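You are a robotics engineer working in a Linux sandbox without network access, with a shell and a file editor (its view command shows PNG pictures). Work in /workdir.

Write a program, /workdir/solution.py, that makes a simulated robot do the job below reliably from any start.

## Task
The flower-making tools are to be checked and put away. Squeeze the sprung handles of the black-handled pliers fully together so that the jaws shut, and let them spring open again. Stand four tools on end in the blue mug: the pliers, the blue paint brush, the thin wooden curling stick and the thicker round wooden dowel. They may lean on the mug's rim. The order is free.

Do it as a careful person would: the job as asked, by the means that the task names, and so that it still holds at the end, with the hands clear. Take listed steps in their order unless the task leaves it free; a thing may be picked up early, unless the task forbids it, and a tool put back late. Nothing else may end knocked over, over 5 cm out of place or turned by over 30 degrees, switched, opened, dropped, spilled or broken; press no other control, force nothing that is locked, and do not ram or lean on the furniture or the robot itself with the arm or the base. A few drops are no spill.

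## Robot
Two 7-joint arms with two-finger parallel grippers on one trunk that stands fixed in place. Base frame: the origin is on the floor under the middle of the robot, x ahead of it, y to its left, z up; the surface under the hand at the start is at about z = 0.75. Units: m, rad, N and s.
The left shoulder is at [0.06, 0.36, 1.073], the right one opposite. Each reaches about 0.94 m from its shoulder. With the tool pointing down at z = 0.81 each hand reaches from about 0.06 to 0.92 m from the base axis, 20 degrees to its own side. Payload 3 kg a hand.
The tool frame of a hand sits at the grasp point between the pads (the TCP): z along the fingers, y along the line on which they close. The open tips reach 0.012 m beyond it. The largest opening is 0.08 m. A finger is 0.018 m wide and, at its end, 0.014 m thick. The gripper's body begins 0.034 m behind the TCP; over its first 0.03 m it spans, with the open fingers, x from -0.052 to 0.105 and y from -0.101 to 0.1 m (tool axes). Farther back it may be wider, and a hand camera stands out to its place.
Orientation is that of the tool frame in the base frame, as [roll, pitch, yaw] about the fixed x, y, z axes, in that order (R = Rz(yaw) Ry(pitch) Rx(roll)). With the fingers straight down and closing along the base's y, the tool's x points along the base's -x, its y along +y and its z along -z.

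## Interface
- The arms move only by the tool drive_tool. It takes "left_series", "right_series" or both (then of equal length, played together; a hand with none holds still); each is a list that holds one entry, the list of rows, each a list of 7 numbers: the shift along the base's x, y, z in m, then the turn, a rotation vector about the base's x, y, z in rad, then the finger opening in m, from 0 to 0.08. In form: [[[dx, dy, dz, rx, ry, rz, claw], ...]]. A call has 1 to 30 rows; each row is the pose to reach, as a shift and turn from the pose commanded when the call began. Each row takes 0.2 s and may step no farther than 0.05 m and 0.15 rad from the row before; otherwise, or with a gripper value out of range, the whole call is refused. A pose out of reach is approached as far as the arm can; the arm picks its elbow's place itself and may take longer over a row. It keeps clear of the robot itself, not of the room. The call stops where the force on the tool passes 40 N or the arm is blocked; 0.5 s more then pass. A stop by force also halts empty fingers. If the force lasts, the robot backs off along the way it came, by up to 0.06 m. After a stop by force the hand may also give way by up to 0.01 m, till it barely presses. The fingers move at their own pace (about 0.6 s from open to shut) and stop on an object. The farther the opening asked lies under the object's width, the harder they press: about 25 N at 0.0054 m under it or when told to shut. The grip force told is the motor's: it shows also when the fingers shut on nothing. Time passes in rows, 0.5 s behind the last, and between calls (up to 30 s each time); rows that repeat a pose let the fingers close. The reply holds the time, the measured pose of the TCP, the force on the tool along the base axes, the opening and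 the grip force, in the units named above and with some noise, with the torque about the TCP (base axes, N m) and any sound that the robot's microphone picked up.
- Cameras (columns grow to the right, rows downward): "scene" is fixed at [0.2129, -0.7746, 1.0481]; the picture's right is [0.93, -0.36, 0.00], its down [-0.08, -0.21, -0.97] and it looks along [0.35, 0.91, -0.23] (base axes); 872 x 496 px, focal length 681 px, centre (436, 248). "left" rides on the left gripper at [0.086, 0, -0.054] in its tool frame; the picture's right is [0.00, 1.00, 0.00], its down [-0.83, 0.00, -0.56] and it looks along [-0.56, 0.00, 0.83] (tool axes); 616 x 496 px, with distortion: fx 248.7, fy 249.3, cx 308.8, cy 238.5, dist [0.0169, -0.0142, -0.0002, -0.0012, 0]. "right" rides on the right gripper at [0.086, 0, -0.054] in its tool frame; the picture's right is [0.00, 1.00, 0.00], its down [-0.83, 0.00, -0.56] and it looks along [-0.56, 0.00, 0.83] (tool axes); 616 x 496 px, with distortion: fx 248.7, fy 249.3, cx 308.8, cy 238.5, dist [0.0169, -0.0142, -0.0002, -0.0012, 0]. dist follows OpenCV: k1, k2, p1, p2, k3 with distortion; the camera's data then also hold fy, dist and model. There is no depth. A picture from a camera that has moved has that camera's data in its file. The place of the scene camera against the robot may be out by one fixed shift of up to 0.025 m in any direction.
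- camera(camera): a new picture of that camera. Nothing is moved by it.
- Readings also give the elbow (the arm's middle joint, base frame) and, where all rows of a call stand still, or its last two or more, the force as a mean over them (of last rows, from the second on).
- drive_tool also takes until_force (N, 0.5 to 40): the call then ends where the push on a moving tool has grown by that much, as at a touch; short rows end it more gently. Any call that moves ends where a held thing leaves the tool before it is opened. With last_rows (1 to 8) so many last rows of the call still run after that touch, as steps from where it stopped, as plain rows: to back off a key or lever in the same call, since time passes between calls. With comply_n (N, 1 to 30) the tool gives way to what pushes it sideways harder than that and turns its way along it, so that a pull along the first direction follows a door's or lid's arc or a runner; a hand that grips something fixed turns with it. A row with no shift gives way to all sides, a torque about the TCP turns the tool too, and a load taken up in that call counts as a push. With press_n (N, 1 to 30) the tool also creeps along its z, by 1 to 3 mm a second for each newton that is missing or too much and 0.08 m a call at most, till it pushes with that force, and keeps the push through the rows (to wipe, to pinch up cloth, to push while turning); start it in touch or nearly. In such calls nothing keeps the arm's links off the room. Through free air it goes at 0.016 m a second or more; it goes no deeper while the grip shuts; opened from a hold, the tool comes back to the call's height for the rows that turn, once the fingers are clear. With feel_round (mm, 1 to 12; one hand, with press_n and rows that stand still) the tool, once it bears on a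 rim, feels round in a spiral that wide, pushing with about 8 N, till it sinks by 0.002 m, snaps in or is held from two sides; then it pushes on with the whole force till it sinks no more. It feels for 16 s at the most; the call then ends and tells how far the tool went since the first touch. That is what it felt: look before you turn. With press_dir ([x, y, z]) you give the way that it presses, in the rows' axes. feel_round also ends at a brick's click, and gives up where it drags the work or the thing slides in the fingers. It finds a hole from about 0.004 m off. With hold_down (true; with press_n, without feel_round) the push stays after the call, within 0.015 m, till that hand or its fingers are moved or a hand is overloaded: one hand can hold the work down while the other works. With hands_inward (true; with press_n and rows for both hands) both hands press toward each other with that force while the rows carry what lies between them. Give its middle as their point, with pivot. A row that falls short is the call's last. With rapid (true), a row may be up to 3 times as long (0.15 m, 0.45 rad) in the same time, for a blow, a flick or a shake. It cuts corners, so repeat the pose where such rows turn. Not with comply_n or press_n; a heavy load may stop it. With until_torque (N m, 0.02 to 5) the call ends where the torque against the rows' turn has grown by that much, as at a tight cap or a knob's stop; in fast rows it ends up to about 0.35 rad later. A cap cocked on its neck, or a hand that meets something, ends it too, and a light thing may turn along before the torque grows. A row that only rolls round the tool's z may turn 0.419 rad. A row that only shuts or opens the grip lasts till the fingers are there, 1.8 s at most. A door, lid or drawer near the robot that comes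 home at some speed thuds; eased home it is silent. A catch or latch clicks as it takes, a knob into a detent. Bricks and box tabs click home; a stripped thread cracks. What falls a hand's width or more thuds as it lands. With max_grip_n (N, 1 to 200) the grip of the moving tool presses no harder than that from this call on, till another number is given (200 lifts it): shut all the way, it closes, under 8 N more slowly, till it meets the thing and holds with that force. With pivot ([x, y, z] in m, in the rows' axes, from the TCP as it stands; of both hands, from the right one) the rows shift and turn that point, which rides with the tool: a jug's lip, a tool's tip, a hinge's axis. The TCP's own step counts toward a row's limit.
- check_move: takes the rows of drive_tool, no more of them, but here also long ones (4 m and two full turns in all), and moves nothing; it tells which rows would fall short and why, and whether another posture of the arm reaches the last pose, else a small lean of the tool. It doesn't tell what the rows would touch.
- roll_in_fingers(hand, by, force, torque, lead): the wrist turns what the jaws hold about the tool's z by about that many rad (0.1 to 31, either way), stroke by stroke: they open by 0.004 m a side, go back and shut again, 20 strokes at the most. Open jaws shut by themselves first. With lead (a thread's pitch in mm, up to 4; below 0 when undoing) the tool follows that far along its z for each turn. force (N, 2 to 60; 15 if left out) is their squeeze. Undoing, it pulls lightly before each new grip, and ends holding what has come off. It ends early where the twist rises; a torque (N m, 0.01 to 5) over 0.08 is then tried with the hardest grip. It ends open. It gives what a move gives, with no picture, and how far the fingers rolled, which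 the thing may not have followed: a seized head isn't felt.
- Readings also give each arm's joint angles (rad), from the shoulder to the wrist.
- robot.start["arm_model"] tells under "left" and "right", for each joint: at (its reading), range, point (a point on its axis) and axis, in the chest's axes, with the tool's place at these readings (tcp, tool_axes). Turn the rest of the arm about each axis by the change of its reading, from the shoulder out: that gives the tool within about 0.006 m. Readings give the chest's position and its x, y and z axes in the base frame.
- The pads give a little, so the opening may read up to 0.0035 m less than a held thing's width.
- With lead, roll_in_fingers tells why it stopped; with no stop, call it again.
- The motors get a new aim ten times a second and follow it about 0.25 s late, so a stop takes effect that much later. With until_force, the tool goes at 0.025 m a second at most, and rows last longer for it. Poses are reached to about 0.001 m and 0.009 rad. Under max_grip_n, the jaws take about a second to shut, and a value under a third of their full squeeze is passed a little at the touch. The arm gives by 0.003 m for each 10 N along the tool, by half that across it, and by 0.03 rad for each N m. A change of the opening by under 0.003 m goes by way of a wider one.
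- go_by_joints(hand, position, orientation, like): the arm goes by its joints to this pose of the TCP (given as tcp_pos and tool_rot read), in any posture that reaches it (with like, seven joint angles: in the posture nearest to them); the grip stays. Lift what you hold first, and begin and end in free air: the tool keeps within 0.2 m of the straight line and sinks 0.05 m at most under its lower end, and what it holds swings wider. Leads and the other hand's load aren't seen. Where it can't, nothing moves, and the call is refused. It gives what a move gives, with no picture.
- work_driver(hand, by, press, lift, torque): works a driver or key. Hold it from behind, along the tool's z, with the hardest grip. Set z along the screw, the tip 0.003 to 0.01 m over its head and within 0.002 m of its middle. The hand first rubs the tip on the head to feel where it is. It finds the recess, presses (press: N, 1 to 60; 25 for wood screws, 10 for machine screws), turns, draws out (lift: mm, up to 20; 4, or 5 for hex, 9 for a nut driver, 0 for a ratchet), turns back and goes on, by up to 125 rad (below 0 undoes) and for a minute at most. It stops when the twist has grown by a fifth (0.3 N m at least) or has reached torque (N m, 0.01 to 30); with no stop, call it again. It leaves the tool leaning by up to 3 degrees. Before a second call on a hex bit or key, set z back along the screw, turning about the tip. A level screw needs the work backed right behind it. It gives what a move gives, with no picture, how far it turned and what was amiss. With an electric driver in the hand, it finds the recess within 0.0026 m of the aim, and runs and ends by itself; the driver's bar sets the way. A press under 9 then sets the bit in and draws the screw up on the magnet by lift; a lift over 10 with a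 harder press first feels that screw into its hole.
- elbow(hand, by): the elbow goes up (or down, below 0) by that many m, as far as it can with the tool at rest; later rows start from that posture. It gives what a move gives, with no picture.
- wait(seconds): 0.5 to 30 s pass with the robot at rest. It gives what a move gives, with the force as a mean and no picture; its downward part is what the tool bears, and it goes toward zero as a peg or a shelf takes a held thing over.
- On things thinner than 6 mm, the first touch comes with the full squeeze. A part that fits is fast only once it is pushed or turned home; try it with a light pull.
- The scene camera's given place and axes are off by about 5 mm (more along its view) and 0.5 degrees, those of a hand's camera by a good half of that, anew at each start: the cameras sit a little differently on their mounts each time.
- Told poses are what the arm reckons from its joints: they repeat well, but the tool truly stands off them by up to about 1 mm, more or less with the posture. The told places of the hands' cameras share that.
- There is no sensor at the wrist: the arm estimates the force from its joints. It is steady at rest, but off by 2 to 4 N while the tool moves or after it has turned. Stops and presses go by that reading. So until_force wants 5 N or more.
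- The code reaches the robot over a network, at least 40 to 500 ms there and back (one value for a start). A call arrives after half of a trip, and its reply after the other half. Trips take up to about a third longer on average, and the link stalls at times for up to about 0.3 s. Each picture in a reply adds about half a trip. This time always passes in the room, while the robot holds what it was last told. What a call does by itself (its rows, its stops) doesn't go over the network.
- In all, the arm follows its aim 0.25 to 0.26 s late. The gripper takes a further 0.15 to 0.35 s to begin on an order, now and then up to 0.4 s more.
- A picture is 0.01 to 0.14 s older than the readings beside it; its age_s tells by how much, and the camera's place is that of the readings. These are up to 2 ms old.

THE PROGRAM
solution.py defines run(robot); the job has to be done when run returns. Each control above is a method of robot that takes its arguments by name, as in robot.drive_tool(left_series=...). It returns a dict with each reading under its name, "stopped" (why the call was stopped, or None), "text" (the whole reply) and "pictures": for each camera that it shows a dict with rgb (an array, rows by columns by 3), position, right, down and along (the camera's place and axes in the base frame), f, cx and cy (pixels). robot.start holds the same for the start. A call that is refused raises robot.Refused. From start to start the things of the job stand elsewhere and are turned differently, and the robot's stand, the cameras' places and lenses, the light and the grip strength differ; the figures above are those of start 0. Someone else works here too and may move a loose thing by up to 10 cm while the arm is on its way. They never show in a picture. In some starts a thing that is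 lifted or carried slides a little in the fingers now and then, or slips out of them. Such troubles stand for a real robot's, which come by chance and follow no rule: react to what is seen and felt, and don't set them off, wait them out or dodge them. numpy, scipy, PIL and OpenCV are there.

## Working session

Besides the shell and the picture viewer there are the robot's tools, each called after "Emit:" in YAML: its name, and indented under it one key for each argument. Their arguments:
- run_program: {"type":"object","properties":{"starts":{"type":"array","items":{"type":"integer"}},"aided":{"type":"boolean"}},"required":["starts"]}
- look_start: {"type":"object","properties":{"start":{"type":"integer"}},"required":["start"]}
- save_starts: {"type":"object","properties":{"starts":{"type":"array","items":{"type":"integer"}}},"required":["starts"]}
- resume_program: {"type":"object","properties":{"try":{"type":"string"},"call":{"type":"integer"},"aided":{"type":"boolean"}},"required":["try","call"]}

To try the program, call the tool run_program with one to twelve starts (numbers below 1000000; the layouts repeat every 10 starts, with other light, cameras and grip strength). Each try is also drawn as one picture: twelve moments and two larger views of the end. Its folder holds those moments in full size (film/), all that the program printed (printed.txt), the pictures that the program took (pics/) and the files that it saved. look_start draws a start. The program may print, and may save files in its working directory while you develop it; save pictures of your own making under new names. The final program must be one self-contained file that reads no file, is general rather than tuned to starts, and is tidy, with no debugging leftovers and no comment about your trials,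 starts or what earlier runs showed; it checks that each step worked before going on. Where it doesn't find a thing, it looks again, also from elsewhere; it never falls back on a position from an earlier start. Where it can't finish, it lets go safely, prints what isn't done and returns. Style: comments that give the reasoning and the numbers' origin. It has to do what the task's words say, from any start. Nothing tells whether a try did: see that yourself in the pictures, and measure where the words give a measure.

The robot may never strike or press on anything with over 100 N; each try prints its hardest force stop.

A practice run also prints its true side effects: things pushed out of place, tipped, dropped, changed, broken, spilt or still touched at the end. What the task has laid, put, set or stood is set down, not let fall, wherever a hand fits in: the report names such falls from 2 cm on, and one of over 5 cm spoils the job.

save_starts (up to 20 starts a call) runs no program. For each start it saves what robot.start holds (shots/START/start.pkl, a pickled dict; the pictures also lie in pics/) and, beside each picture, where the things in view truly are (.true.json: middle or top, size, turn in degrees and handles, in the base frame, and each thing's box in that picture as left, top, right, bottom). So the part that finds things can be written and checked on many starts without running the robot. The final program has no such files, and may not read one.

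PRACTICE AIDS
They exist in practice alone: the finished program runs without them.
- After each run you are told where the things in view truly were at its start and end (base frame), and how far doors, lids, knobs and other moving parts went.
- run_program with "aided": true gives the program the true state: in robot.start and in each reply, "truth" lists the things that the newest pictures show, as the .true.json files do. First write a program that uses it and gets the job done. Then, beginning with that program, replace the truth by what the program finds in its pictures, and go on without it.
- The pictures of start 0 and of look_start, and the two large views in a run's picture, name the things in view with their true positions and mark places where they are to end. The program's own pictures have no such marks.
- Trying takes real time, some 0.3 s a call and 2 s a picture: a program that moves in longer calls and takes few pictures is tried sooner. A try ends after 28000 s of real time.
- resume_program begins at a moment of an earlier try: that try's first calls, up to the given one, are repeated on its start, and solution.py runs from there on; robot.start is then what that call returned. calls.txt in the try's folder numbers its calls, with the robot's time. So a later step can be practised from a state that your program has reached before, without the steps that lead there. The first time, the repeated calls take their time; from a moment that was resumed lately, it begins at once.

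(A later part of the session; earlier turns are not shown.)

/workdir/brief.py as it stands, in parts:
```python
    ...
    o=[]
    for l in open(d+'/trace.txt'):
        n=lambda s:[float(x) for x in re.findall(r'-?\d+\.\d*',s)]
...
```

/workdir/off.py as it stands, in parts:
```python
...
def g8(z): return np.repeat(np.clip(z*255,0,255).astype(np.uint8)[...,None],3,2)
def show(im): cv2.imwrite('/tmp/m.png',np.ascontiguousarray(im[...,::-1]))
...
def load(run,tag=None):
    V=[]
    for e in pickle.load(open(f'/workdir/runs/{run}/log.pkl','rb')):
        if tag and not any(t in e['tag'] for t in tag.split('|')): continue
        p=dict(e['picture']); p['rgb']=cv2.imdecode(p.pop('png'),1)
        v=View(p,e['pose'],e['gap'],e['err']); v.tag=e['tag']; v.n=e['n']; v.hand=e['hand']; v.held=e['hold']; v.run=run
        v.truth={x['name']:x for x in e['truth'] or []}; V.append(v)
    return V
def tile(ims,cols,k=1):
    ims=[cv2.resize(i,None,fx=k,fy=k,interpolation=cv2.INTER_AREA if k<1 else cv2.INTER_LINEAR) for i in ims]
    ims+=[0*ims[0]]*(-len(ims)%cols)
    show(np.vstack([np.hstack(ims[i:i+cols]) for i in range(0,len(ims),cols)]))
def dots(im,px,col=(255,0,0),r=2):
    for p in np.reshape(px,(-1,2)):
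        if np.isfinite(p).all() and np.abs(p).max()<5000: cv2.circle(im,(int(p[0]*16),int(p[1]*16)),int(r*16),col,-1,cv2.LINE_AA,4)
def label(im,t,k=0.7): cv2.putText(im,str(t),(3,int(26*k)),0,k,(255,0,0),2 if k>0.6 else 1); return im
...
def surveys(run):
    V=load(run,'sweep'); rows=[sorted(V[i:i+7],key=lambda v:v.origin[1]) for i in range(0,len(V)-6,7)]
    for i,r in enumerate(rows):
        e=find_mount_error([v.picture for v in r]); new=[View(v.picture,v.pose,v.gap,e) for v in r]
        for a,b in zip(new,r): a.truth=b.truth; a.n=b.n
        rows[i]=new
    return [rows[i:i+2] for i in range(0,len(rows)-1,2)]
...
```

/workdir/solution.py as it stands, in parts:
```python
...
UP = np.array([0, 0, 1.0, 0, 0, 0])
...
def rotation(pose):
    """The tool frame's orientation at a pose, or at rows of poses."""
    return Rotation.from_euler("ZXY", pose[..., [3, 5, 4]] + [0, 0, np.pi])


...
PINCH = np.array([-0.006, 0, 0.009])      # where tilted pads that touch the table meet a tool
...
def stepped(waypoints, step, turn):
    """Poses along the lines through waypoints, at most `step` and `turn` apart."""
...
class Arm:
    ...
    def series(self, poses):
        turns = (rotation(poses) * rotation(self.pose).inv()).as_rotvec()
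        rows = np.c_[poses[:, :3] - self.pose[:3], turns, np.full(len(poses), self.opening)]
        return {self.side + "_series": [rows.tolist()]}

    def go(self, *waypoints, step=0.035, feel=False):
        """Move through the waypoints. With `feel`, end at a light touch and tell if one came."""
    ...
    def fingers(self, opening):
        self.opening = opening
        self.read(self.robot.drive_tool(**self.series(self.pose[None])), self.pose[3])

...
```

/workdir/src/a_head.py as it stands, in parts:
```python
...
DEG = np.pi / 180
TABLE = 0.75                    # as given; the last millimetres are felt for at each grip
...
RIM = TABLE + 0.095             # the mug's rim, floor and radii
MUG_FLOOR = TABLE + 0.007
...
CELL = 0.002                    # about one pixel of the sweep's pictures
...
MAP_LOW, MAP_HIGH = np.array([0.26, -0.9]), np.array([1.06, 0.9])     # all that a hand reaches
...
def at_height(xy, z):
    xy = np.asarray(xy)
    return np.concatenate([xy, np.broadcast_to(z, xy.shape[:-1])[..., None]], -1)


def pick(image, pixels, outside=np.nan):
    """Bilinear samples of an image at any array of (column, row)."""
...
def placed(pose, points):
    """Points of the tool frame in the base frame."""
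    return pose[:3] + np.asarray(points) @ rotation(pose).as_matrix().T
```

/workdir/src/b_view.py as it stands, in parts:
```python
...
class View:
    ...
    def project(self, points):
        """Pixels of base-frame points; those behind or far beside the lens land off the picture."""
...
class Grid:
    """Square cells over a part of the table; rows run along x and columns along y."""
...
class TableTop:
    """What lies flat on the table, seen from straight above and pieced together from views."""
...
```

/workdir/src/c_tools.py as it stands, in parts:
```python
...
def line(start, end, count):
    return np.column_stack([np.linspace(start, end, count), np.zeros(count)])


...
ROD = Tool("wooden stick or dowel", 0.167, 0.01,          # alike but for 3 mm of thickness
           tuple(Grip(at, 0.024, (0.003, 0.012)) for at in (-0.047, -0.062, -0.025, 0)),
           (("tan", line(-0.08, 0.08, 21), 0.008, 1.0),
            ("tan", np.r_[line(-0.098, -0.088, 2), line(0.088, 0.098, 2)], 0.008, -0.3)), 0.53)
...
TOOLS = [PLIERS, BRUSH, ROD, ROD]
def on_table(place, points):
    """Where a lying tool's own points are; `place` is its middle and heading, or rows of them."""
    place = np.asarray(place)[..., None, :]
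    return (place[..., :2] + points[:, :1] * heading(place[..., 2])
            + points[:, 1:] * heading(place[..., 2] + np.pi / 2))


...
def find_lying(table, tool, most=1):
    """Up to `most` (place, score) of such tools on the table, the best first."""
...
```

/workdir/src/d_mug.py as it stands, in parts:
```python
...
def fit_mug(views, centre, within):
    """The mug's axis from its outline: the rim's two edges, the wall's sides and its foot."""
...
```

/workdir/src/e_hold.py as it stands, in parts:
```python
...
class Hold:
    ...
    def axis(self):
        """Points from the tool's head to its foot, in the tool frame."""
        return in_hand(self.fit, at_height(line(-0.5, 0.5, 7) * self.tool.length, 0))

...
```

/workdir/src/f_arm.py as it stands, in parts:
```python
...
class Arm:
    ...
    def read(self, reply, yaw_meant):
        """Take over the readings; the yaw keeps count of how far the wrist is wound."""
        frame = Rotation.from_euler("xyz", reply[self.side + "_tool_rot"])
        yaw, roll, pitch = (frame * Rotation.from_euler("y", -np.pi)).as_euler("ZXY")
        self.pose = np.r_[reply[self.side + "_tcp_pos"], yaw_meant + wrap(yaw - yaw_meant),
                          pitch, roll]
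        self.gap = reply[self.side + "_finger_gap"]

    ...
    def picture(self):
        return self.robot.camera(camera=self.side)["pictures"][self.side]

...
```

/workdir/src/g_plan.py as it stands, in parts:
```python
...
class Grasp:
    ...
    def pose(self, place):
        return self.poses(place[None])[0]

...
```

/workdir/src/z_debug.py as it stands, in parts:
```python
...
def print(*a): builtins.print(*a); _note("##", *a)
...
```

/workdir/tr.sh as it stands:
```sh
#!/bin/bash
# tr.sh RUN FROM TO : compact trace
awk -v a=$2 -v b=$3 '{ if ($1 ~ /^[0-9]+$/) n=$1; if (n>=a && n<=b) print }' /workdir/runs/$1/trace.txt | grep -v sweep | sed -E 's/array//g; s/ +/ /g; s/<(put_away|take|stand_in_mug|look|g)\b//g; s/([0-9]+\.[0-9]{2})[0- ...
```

View /tmp/m.png

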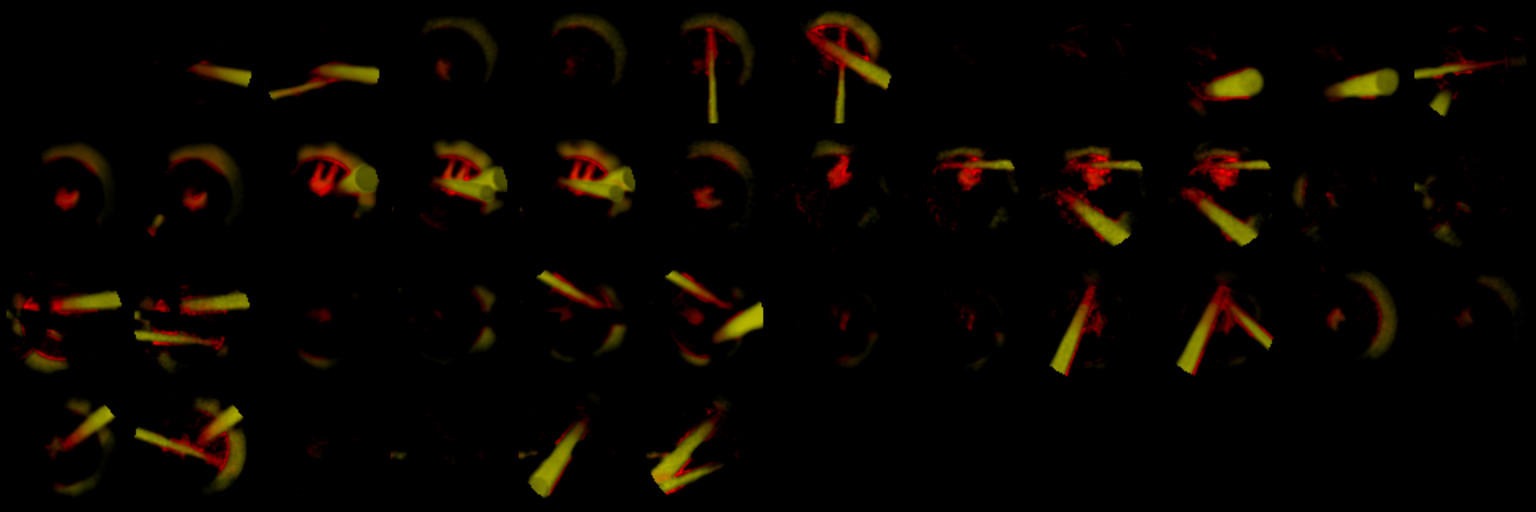

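```bash
cd /workdir && cat > /tmp/b.py <<'E'
from off import *
D=pickle.load(open('/tmp/tops.pkl','rb'))
g=Grid([-0.04]*2,[0.04]*2,0.001); R=np.linalg.norm(g.xy,axis=-1); lip=(R>0.032)&(R<0.037)
N={'18':[0,1,2],'21':[0,0,1,1,2],'22':[0,0,1,2,2],'23':[0,0,1,2,2]}
res=[]
for th,lt,wallth in itertools.product((0.2,0.25,0.3,0.35),(-0.8,-0.7,-0.6,-0.5,-0.4,-0.3),(0,0.05,0.1,0.15,1)):
    A={}
    for r,n,t,c in D:
        l,re,b=np.moveaxis(c-np.median(c[lip],0),-1,0)
        wall=(R>0.022)&(R<0.032)
        A.setdefault(r[-2:],[]).append(int(((R<0.037)&(re-b>th+wallth*wall)&(l>lt)).sum()))
    pos=[];neg=[]
    for k,a in A.items():
        for d,dn in zip(np.diff([0]+a),np.diff([0]+N.get(k,[0,0,1,2]))): (pos if dn else neg).append(int(d))
    res.append((min(pos)-max(neg),th,lt,wallth,sorted(pos)[:4],sorted(neg)[-4:]))
for x in sorted(res,reverse=True)[:8]: print(x)
E
python3 /tmp/b.py; ./tr.sh 012_start21 280 335 200 | grep -v "can_go\|picture"
```

```text
(-117, 0.35, -0.5, 1, [-114, 21, 50, 59], [0, 0, 1, 3])
(-121, 0.35, -0.5, 0.15, [-114, 46, 50, 59], [0, 0, 1, 7])
(-122, 0.35, -0.6, 1, [-114, 17, 53, 57], [1, 3, 3, 8])
(-122, 0.35, -0.6, 0.15, [-114, 43, 53, 57], [1, 3, 3, 8])
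(-125, 0.35, -0.3, 1, [-120, 14, 32, 45], [0, 0, 0, 5])
(-125, 0.35, -0.4, 1, [-118, 18, 42, 57], [0, 0, 0, 7])
(-129, 0.35, -0.3, 0.15, [-120, 32, 35, 45], [0, 0, 0, 9])
(-129, 0.35, -0.4, 0.15, [-118, 42, 43, 57], [0, 0, 0, 11])
282 go<travel<approach_mug left t=420.5 [0.5107, 0.0774, 0.9607] [-49. 4. -0.] F [-2.8, 4.2, -0.3] gap 0.0059 35.6 q [ 0.5 0.1 0. 2.2 -0. 0.9 -0.3] 
283 go<travel<approach_mug left t=422.9 [0.5315, -0.0475, 0.9849] [-97. -10. 0.] F [-3.1, 6.7, 0.9] gap 0.0059 35.1 q [ 0.5 0.3 0.2 2. 0.1 0.8 -1.1] 
 > measure (410.65, ([-0.0493, 41.4 , 0.1146, 0.0007]))
 > find_mug [ 0.4409 -0.1289 5.7596]
286 go<travel<lower_into_mug left t=426.4 [0.4214, -0.1516, 1.0772] [-98. -38. 0.] F [-2.8, 4.9, -1.9] gap 0.0059 34.9 q [ 0.5 0.1 0.4 2.1 0.8 0.6 -1.4] 
287 go<lower_into_mug left t=428.0 [0.421, -0.1518, 0.9917] [-97. -39. 0.] F [-2.4, 5.3, -2.0] gap 0.0059 35.1 q [ 0.6 0.2 0.4 2.2 1. 0.5 -1.6] 
 > measure (329.21, ([-0.0485, 41.1 , 0. , 0.0009]))
289 go<lower_into_mug left t=429.8 [0.4213, -0.1517, 0.9905] [-97. -39. 0.] F [-2.6, 5.7, -1.0] gap 0.0059 35.3 q [ 0.6 0.2 0.4 2.2 1. 0.5 -1.6] 
290 go<lower_into_mug left t=432.8 [0.4218, -0.1471, 0.9568] [-97. -39. -0.] F [-1.0, -0.9, -0.2] gap 0.0059 35.1 q [ 0.6 0.3 0.4 2.2 1.1 0.4 -1.7] 
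 > measure (336.09, ([-0.049 , 41.1 , -0.1146, 0.0009]))
292 go<lower_into_mug left t=438.4 [0.4234, -0.1365, 0.9062] [-97. -39. -0.] F [1.3, 0.5, 1.7] gap 0.0059 34.8 q [ 0.5 0.4 0.4 2.2 1.2 0.4 -1.9] STOP 20 touch; the commanded pose now lies on the row's
293 go<lower_into_mug left t=441.4 [0.4231, -0.1371, 1.077] [-97. -39. -0.] F [1.6, -0.1, -1.2] gap 0.0059 34.9 q [ 0.5 0. 0.4 2.1 0.8 0.6 -1.4] 
 > lower_into_mug (False, 'foot over floor', np.float64(0.1863))
295 go<travel<approach_mug left t=444.0 [0.5487, -0.0751, 0.9854] [-112. -10. 0.] F [0.8, 0.5, 1.9] gap 0.0059 35.5 q [ 0.5 0.4 0.2 1.8 0.1 0.9 -1.3] 
 > measure (342.59, ([-0.0482, 42.5 , -0.9167, 0.0013]))
 > find_mug [ 0.4409 -0.1283 5.5851]
298 go<travel<lower_into_mug left t=447.6 [0.4197, -0.1385, 1.0768] [-112. -37. 0.] F [1.8, -0.4, 0.0] gap 0.0059 35.1 q [ 0.4 0.1 0.4 2. 0.8 0.8 -1.6] 
299 go<lower_into_mug left t=449.2 [0.4191, -0.1381, 0.9903] [-112. -38. 0.] F [0.5, 0.8, 0.2] gap 0.0059 35.0 q [ 0.4 0.2 0.4 2.1 0.8 0.7 -1.7] 
 > measure (388.22, ([-0.0495, 42.9 , -0.6875, 0.0009]))
301 go<lower_into_mug left t=450.9 [0.4195, -0.138, 0.9912] [-112. -37. 0.] F [0.8, 0.7, -0.6] gap 0.0059 35.4 q [ 0.4 0.2 0.4 2.1 0.8 0.7 -1.7] 
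302 go<lower_into_mug left t=453.9 [0.4203, -0.134, 0.9601] [-112. -37. -0.] F [-0.2, -1.2, 4.7] gap 0.0059 35.2 q [ 0.5 0.3 0.4 2.1 0.9 0.6 -1.8] 
 > measure (362.06, ([-0.0495, 45.75 , 0.2292, 0.0009]))
304 go<lower_into_mug left t=456.1 [0.4199, -0.1337, 0.9589] [-112. -37. -0.] F [0.5, 0.4, 0.0] gap 0.0059 35.2 q [ 0.5 0.3 0.4 2.1 0.9 0.6 -1.8] STOP 3 touch; the commanded pose now lies on the row's
305 go<lower_into_mug left t=458.3 [0.4197, -0.1335, 1.0791] [-112. -37. -0.] F [0.4, -1.3, -0.7] gap 0.0059 34.7 q [ 0.5 0.1 0.4 2.1 0.8 0.9 -1.6] 
 > lower_into_mug (False, 'foot over floor', np.float64(0.1866))
307 go<travel<approach_mug left t=460.7 [0.5494, -0.0749, 0.9854] [-112. -10. -0.] F [0.6, 0.8, 1.3] gap 0.0059 34.7 q [ 0.5 0.4 0.2 1.8 0.1 0.9 -1.3] 
 > measure (364.51, ([-0.0495, 44.6 , 0.4584, 0.0009]))
 > find_mug [ 0.4405 -0.1283 5.5851]
310 go<travel<lower_into_mug left t=464.1 [0.4459, -0.1552, 1.0783] [-112. -35. 0.] F [-0.1, 0.2, -0.7] gap 0.0059 34.5 q [ 0.4 0.2 0.4 1.9 0.6 0.9 -1.5] 
311 go<lower_into_mug left t=465.7 [0.4464, -0.1545, 0.9916] [-112. -36. 0.] F [-0.2, 0.7, 0.0] gap 0.0059 34.8 q [ 0.4 0.3 0.4 2. 0.7 0.7 -1.6] 
 > measure (300.80, ([-0.0502, 47.5 , 0.4584, 0.0009]))
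313 go<lower_into_mug left t=467.5 [0.4464, -0.1553, 0.9929] [-112. -33. 0.] F [0.2, 0.0, 0.5] gap 0.0059 35.0 q [ 0.5 0.3 0.4 2. 0.6 0.7 -1.6] 
314 go<lower_into_mug left t=470.5 [0.4483, -0.1512, 0.96] [-112. -32. -0.] F [-1.5, 0.9, 0.2] gap 0.0059 34.6 q [ 0.5 0.4 0.4 2. 0.7 0.7 -1.6] 
 > measure (245.96, ([-0.0487, 44.3 , 0.1146, 0.0009]))
316 go<lower_into_mug left t=473.0 [0.4482, -0.1503, 0.9556] [-112. -32. -0.] F [0.7, -1.4, 0.5] gap 0.0059 34.9 q [ 0.5 0.4 0.4 2. 0.7 0.6 -1.6] STOP 4 touch; the commanded pose now lies on the row's
317 go<lower_into_mug left t=475.4 [0.448, -0.1504, 1.08] [-112. -32. -0.] F [1.8, -0.8, -0.4] gap 0.0059 35.0 q [ 0.5 0.2 0.4 1.9 0.6 0.9 -1.5] 
 > lower_into_mug (False, 'foot over floor', np.float64(0.1899))
319 go<travel<approach_mug left t=477.5 [0.5483, -0.0744, 0.9851] [-112. -10. -0.] F [1.4, -0.1, 1.3] gap 0.0059 34.8 q [ 0.5 0.4 0.2 1.8 0.1 0.9 -1.3] 
 > measure (346.04, ([-0.0487, 43.9 , -0.1146, 0.0009]))
 > find_mug [ 0.4405 -0.1282 5.5851]
322 go<travel<lower_into_mug left t=481.2 [0.4303, -0.1582, 1.0779] [-112. -36. 0.] F [0.9, -0.2, -0.4] gap 0.0059 34.9 q [ 0.4 0.2 0.4 2. 0.7 0.8 -1.5] 
323 go<lower_into_mug left t=482.8 [0.4299, -0.1577, 0.9911] [-112. -36. 0.] F [0.9, -1.4, -0.2] gap 0.0059 34.8 q [ 0.5 0.3 0.4 2. 0.7 0.7 -1.7] 
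 > measure (381.17, ([-0.0495, 44.25 , -0.1146, 0.0006]))
325 go<lower_into_mug left t=484.7 [0.4309, -0.1583, 0.9909] [-112. -36. 0.] F [0.5, -1.1, 0.2] gap 0.0059 35.2 q [ 0.5 0.3 0.4 2. 0.7 0.7 -1.6] 
326 go<lower_into_mug left t=487.6 [0.4329, -0.1533, 0.9594] [-112. -36. -0.] F [-0.5, 0.1, -0.4] gap 0.0059 34.4 q [ 0.5 0.3 0.4 2. 0.8 0.6 -1.7] 
 > measure (367.64, ([-0.048 , 43.6 , -0.1146, 0.001 ]))
328 go<lower_into_mug left t=492.1 [0.4348, -0.1476, 0.9228] [-112. -36. -0.] F [0.9, -0.1, -0.3] gap 0.0059 35.1 q [ 0.5 0.4 0.4 2.1 0.8 0.6 -1.8] STOP 15 touch; the commanded pose now lies on the ro
329 go<lower_into_mug left t=494.9 [0.4347, -0.1475, 1.079] [-112. -36. -0.] F [0.8, 0.3, -0.9] gap 0.0059 35.2 q [ 0.5 0.1 0.4 2. 0.7 0.9 -1.5] 
 > lower_into_mug (False, 'foot over floor', np.float64(0.189))
## Trouble: it did not get down to the mug's floor.
330 go<travel<lay_down<let_go left t=500.4 [0.5398, 0.2351, 0.9191] [ 7. 14. -0.] F [3.0, -2.0, 0.4] gap 0.0059 35.3 q [-0.1 0.2 0.3 2.2 0. 1. 0.3] 
331 go<travel<lay_down<let_go left t=504.4 [0.4597, 0.3929, 0.8349] [69. 40. 0.] F [4.3, -5.3, 1.3] gap 0.0059 35.0 q [-0.4 0.3 0.1 2.4 0.6 1. 0.4] 
332 go<touch_table<lay_down<let_go left t=505.4 [0.4601, 0.3923, 0.7953] [69. 40. -0.] F [4.2, -4.6, 1.0] gap 0.0059 34.9 q [-0.4 0.4 0.1 2.4 0.6 0.9 0.4] 
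333 go<touch_table<lay_down<let_go left t=507.4 [0.4598, 0.3929, 0.7694] [69. 40. 0.] F [0.4, -0.6, 0.8] gap 0.0059 35.2 q [-0.4 0.5 0.1 2.4 0.7 0.9 0.4] 
334 go<touch_table<lay_down<let_go left t=509.1 [0.4598, 0.3929, 0.7668] [69. 40. 0.] F [0.0, 0.1, 0.3] gap 0.0059 35.0 q [-0.4 0.5 0.1 2.4 0.7 0.9 0.4] STOP 5 touch; the commanded pose now lies on th
335 go<touch_table<lay_down<let_go left t=510.0 [0.4598, 0.3931, 0.7679] [69. 40. 0.] F [-0.2, 0.3, -0.8] gap 0.0059 35.5 q [-0.4 0.5 0.1 2.4 0.7 0.9 0.4] 
```

```bash
cd /workdir && cat > ins.py <<'E'
from off import *
import re,warnings; warnings.simplefilter('ignore')
ims=[]
for d in sorted(sum([glob.glob('runs/'+a) for a in sys.argv[1:]],[])):
    r=d[5:]; V=load(r,'new_in_mug|lower_into_mug|look_into'); L=open(d+'/trace.txt').read().split('\n')
    top=None; tries=[]; cur=[]
    byn={v.n:v for v in V}
    def flush():
        if top is None or not any(not ok for ok,_ in tries): return
        m,_=fit_mug([top],top.origin[:2]+1e-4,0.025); g=Grid([-0.05]*2,[0.05]*2,0.00028)
        im=np.ascontiguousarray(pick(top.picture['rgb'],top.project(at_height(m+g.xy,RIM)),0)); im=(255*(im/255)**0.6).astype(np.uint8)
        for i,(ok,P) in enumerate(tries):
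            Q=top.origin+(P-top.origin)*((RIM-top.origin[2])/(P[:,2]-top.origin[2]))[:,None]; px=((Q[:,:2]-m+0.05)/0.00028)[:,::-1]
            col=(0,200,0) if ok else (255,0,0); cv2.polylines(im,[px.astype(np.int32)],0,col,2); dots(im,px[-1],col,4)
            cv2.putText(im,f"{i}:{(P[-1,2]-MUG_FLOOR)*1e3:.0f}",tuple(int(x) for x in px[-1]+5),0,0.5,col,1)
        ims.append(label(im,f"{r} {top.n}",0.6))
    for l in L:
        w=l.split()
        if w and w[0].isdigit():
            n=int(w[0])
            if n in byn:
                if 'lower' in byn[n].tag: h=byn[n].held
                else: flush(); top=byn[n]; tries=[]
            elif w[1].startswith('go<lower_into_mug'):
                a=re.findall(r'\[([^\]]*)\]',l); cur.append(np.r_[[float(x) for x in a[0].split(',')],np.array([float(x) for x in a[1].split()])*DEG])
        elif '> lower_into_mug (' in l:
            tool=[t for t in TOOLS if t.name==h[0]][0]; H=Hold(tool,None,h[2]); ok='True' in l
            tries.append((ok,np.array([placed(p,H.axis()[-1]) for p in (cur[1:] if ok else cur[1:-1])]))); cur=[]
        elif l.startswith('## '): cur=[]
    flush()
tile(ims,4)
E
python3 ins.py '012*'
```

```text
(no output)
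```

View /tmp/m.png

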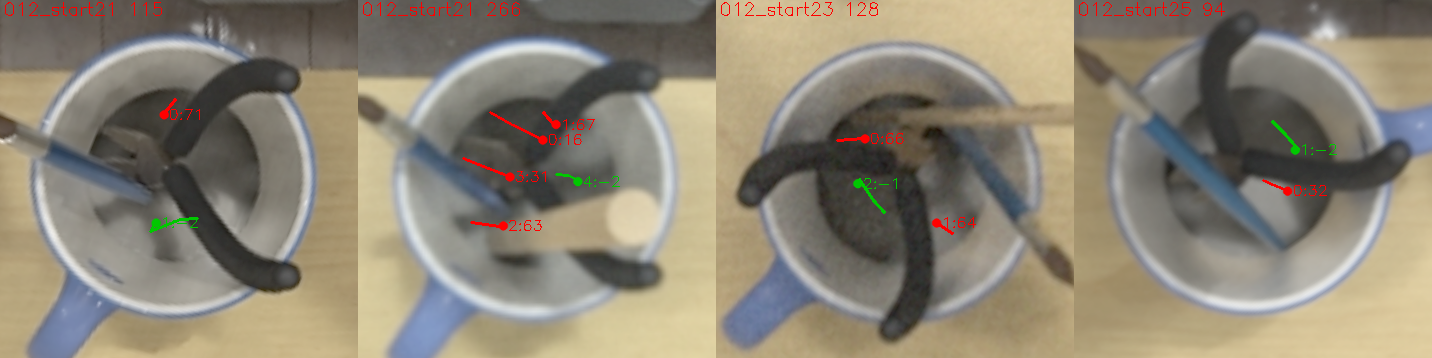

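```bash
cd /workdir && ./tr.sh 012_start23 183 400 200 | grep "find_lying\|##\|find_mug"; for d in runs/012*; do echo $d $(grep -B1 -A1 -h "> find_mug" $d/trace.txt | grep -c xx) $(grep "> find_lying" $d/trace.txt | head -3 | grep -oE '\), 0\.[0-9]{2}' | tr -d '),\n'); done; cat > /tmp/a.py <<'E'
from off import *
S=surveys('012_start23')
views=sum(S[1],[])
t=TableTop(views,Grid(MAP_LOW,MAP_HIGH,CELL))
f=find_lying(t,ROD,2); print(f)
im=g8(0.5+0.4*t.cues['tan']); b=g8(t.bare)
for p,s in f: dots(im,((on_table(p,line(-0.08,0.08,2))-MAP_LOW)/CELL)[:,::-1])
v=min(views,key=lambda v:np.linalg.norm(v.origin[:2]-f[0][0][:2])); pic=v.picture['rgb'].copy(); dots(pic,v.project(at_height(on_table(f[0][0],line(-0.08,0.08,2)),TABLE)))
show(np.hstack([im,cv2.resize(pic,(497,400))]))
E
python3 /tmp/a.py
```

```text
 > find_lying []
 > find_lying []
 > find_lying [(([0.9793, 0.0385, 4.6033]), 0.59)]
 > find_mug [ 0.6314 -0.343 5.4105]
## Putting away the wooden stick or dowel.
## Trouble: no hand can take it where it lies.
 > find_lying []
 > find_lying []
 > find_lying []
 > find_mug [ 0.631 -0.3436 5.4105]
 > find_lying []
 > find_lying []
 > find_lying []
 > find_mug [ 0.6296 -0.3436 5.4105]
 > find_lying []
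 > find_lying []
 > find_lying []
 > find_mug [ 0.63 -0.343 5.4105]
## Not done: standing the wooden stick or dowel in the mug
runs/012_start18 0 0.79 0.59 0.86 0.84
runs/012_start20 0 0.80 0.70 0.87 0.86
runs/012_start21 0 0.73 0.73 0.89 0.87
runs/012_start22 0 0.82 0.74 0.84 0.83
runs/012_start23 0 0.84 0.74 0.87 0.82
runs/012_start24 0 0.79 0.69 0.87 0.82
runs/012_start25 0 0.77 0.62 0.85 0.79
runs/012_start26 0 0.79 0.76 0.87 0.85
runs/012_start27 0 0.82 0.68 0.90 0.89
runs/012_start29 0 0.83 0.73 0.83 0.82
[(array([0.979, 0.038, 4.603]), 0.5959902405738831)]
```

View /tmp/m.png

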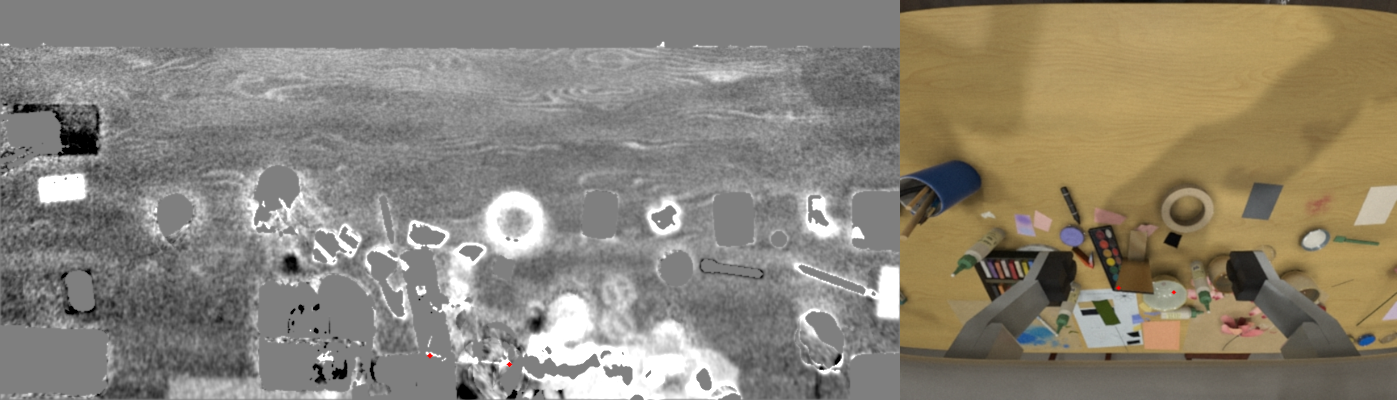

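```bash
cd /workdir && cat > /tmp/e.py <<'E'

def run(robot):
    np.set_printoptions(suppress=True, precision=4, linewidth=200)
    arm = Arm(robot, "right"); arm.opening = 0.08
    y = arm.pose[3]
    arm.go(arm.pose - 0.003*UP)
    r = robot.wait(seconds=0.5); print(arm.pose, r["right_force"])
    arm.fingers(0); print(arm.gap)
    a = np.r_[0.5, -0.2, 0.89, y, -45*DEG, 0]; b = np.r_[0.5, 0.05, 0.89, y, -45*DEG, 0]
    up = arm.pose + 0.12*UP
    for p in np.r_[[up, a], stepped([a, b, a, b, a], 0.09, 1)]:
        r = robot.drive_tool(**arm.series(stepped([arm.pose, p], 0.035, 0.11))); arm.read(r, p[3])
        c = robot.camera(camera="right")
        T = {t["name"]: t for t in c["truth"]}
        pv = T.get("pliers handle", {}).get("pivot")
        q = rotation(arm.pose).inv().apply(pv - arm.pose[:3]) - PINCH
        print(r["time_s"], arm.pose[:3], arm.gap, r["stopped"], pv, round(np.hypot(q[0], q[2]), 4), round(np.arctan2(q[2], q[0]) / DEG, 1))
        if arm.gap < 0.01: break
E
cat src/[a-f]_*.py /tmp/e.py > solution.py
```

```text
(no output)
```

Emit:
resume_program:
  try: "012_start18"
  call: 48
  aided: true

```text
start 18: the program ran to its end; ended at 84 s after 17 calls; force stops 0; side effects: none; picture: runs/014_start18/film.png
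truly, at the start (base frame, m): pliers handle middle [0.566, -0.186, 0.754], turned to -0.0 degrees (shut 0.0, open 14.0); black-handled pliers middle [0.539, -0.185, 0.755], turned 113.0 degrees; spare mug top [0.696, -0.036, 0.757], turned 27.0 degrees; blue paint brush middle [0.639, 0.131, 0.754], turned -95.0 degrees; wooden curling stick middle [0.539, 0.242, 0.754], turned 131.0 degrees; long wooden dowel middle [0.706, -0.303, 0.755], turned -163.0 degrees; glue nozzle cap middle [0.875, -0.317, 0.862], turned -105.0 degrees; grey backing card middle [0.79, 0.3, 0.75], turned 174.0 degrees; masking tape middle [0.8, 0.13, 0.762], turned 180.0 degrees; number 3 glue bottle middle [0.875, -0.317, 0.796], turned -105.0 degrees; blue mug middle [0.712, -0.028, 0.797], turned 27.0 degrees; black wax crayon middle [0.799, -0.126, 0.757], turned 13.0 degrees; pale pink crepe paper scrap middle [0.845, -0.205, 0.751], its own corners [[0.873, -0.198, 0.75], [0.838, -0.181, 0.75], [0.812, -0.214, 0.75], [0.857, -0.229, 0.75]], 100% lying open; lilac crepe paper swatch middle [0.854, -0.25, 0.75], its own corners [[0.887, -0.231, 0.75], [0.826, -0.231, 0.75], [0.823, -0.264, 0.75], [0.879, -0.273, 0.75]], 100% lying open; blue bottle vase middle [0.78, -0.55, 0.823], turned 180.0 degrees; purple pastel pan middle [0.88, -0.138, 0.756], turned 180.0 degrees
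truly, at the end (base frame, m): pliers handle middle [0.561, -0.175, 0.755], turned to -0.0 degrees (shut 0.0, open 14.0); black-handled pliers middle [0.583, -0.16, 0.755], turned 101.0 degrees; spare mug top [0.696, -0.036, 0.757], turned 27.0 degrees; blue paint brush middle [0.639, 0.131, 0.754], turned -95.0 degrees; wooden curling stick middle [0.539, 0.242, 0.754], turned 131.0 degrees; long wooden dowel middle [0.706, -0.303, 0.755], turned -163.0 degrees; blue mug middle [0.712, -0.028, 0.797], turned 27.0 degrees; black wax crayon middle [0.799, -0.126, 0.757], turned 13.0 degrees; pale pink crepe paper scrap middle [0.831, -0.046, 0.752], its own corners [[0.851, -0.023, 0.752], [0.829, -0.002, 0.754], [0.805, -0.076, 0.75], [0.843, -0.083, 0.751]], 100% lying open; pale pink crepe paper scrap middle [0.845, -0.205, 0.751], its own corners [[0.873, -0.198, 0.75], [0.838, -0.181, 0.75], [0.812, -0.214, 0.75], [0.857, -0.229, 0.75]], 100% lying open; purple pastel pan middle [0.88, -0.138, 0.756], turned 180.0 degrees; lilac crepe paper swatch middle [0.854, -0.25, 0.75], its own corners [[0.887, -0.231, 0.75], [0.826, -0.231, 0.75], [0.823, -0.264, 0.75], [0.879, -0.273, 0.75]], 100% lying open; masking tape middle [0.8, 0.13, 0.762], turned 180.0 degrees; pale pink crepe paper scrap middle [0.865, 0.038, 0.753], its own corners [[0.888, 0.046, 0.75], [0.857, 0.071, 0.753], [0.843, 0.029, 0.762], [0.872, 0.006, 0.75]], 100% lying open; glue nozzle cap middle [0.875, -0.317, 0.862], turned -105.0 degrees; number 3 glue bottle middle [0.875, -0.317, 0.796], turned -105.0 degrees
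truly, parts that move: pliers handle turns from 0 (shut) to 14 (open) degrees: -0 at the start, -0 to 14 on the way, -0 at the end
[ 0.5639 -0.217   0.7651 -1.1583  0.524  -0.0005] [-2.3, 0.7, 4.2]
0.0448
71.8 [ 0.5636 -0.217   0.8821] 0.0447 None [0.535, -0.16, 0.873] 0.0645 28.2
75.5 [ 0.5    -0.2001  0.8905] 0.0447 None [0.496, -0.2, 0.825] 0.0646 34.1
77.1 [ 0.5002 -0.1163  0.8897] 0.0447 None [0.497, -0.116, 0.824] 0.0647 34.1
78.6 [ 0.4995 -0.0337  0.8901] 0.0447 None [0.495, -0.034, 0.824] 0.0651 34.5
80.2 [0.5003 0.0503 0.8901] 0.0447 None [0.497, 0.05, 0.824] 0.0651 34.6
81.8 [ 0.4999 -0.0338  0.8903] 0.0447 None [0.497, -0.034, 0.824] 0.0652 34.8
83.8 [ 0.5003 -0.1167  0.8903] 0.0 stopped in row 3 (right hand): the held thing left the tool; the commanded pose is now the measured one [0.57, -0.141, 0.755] 0.1392 61.8
```

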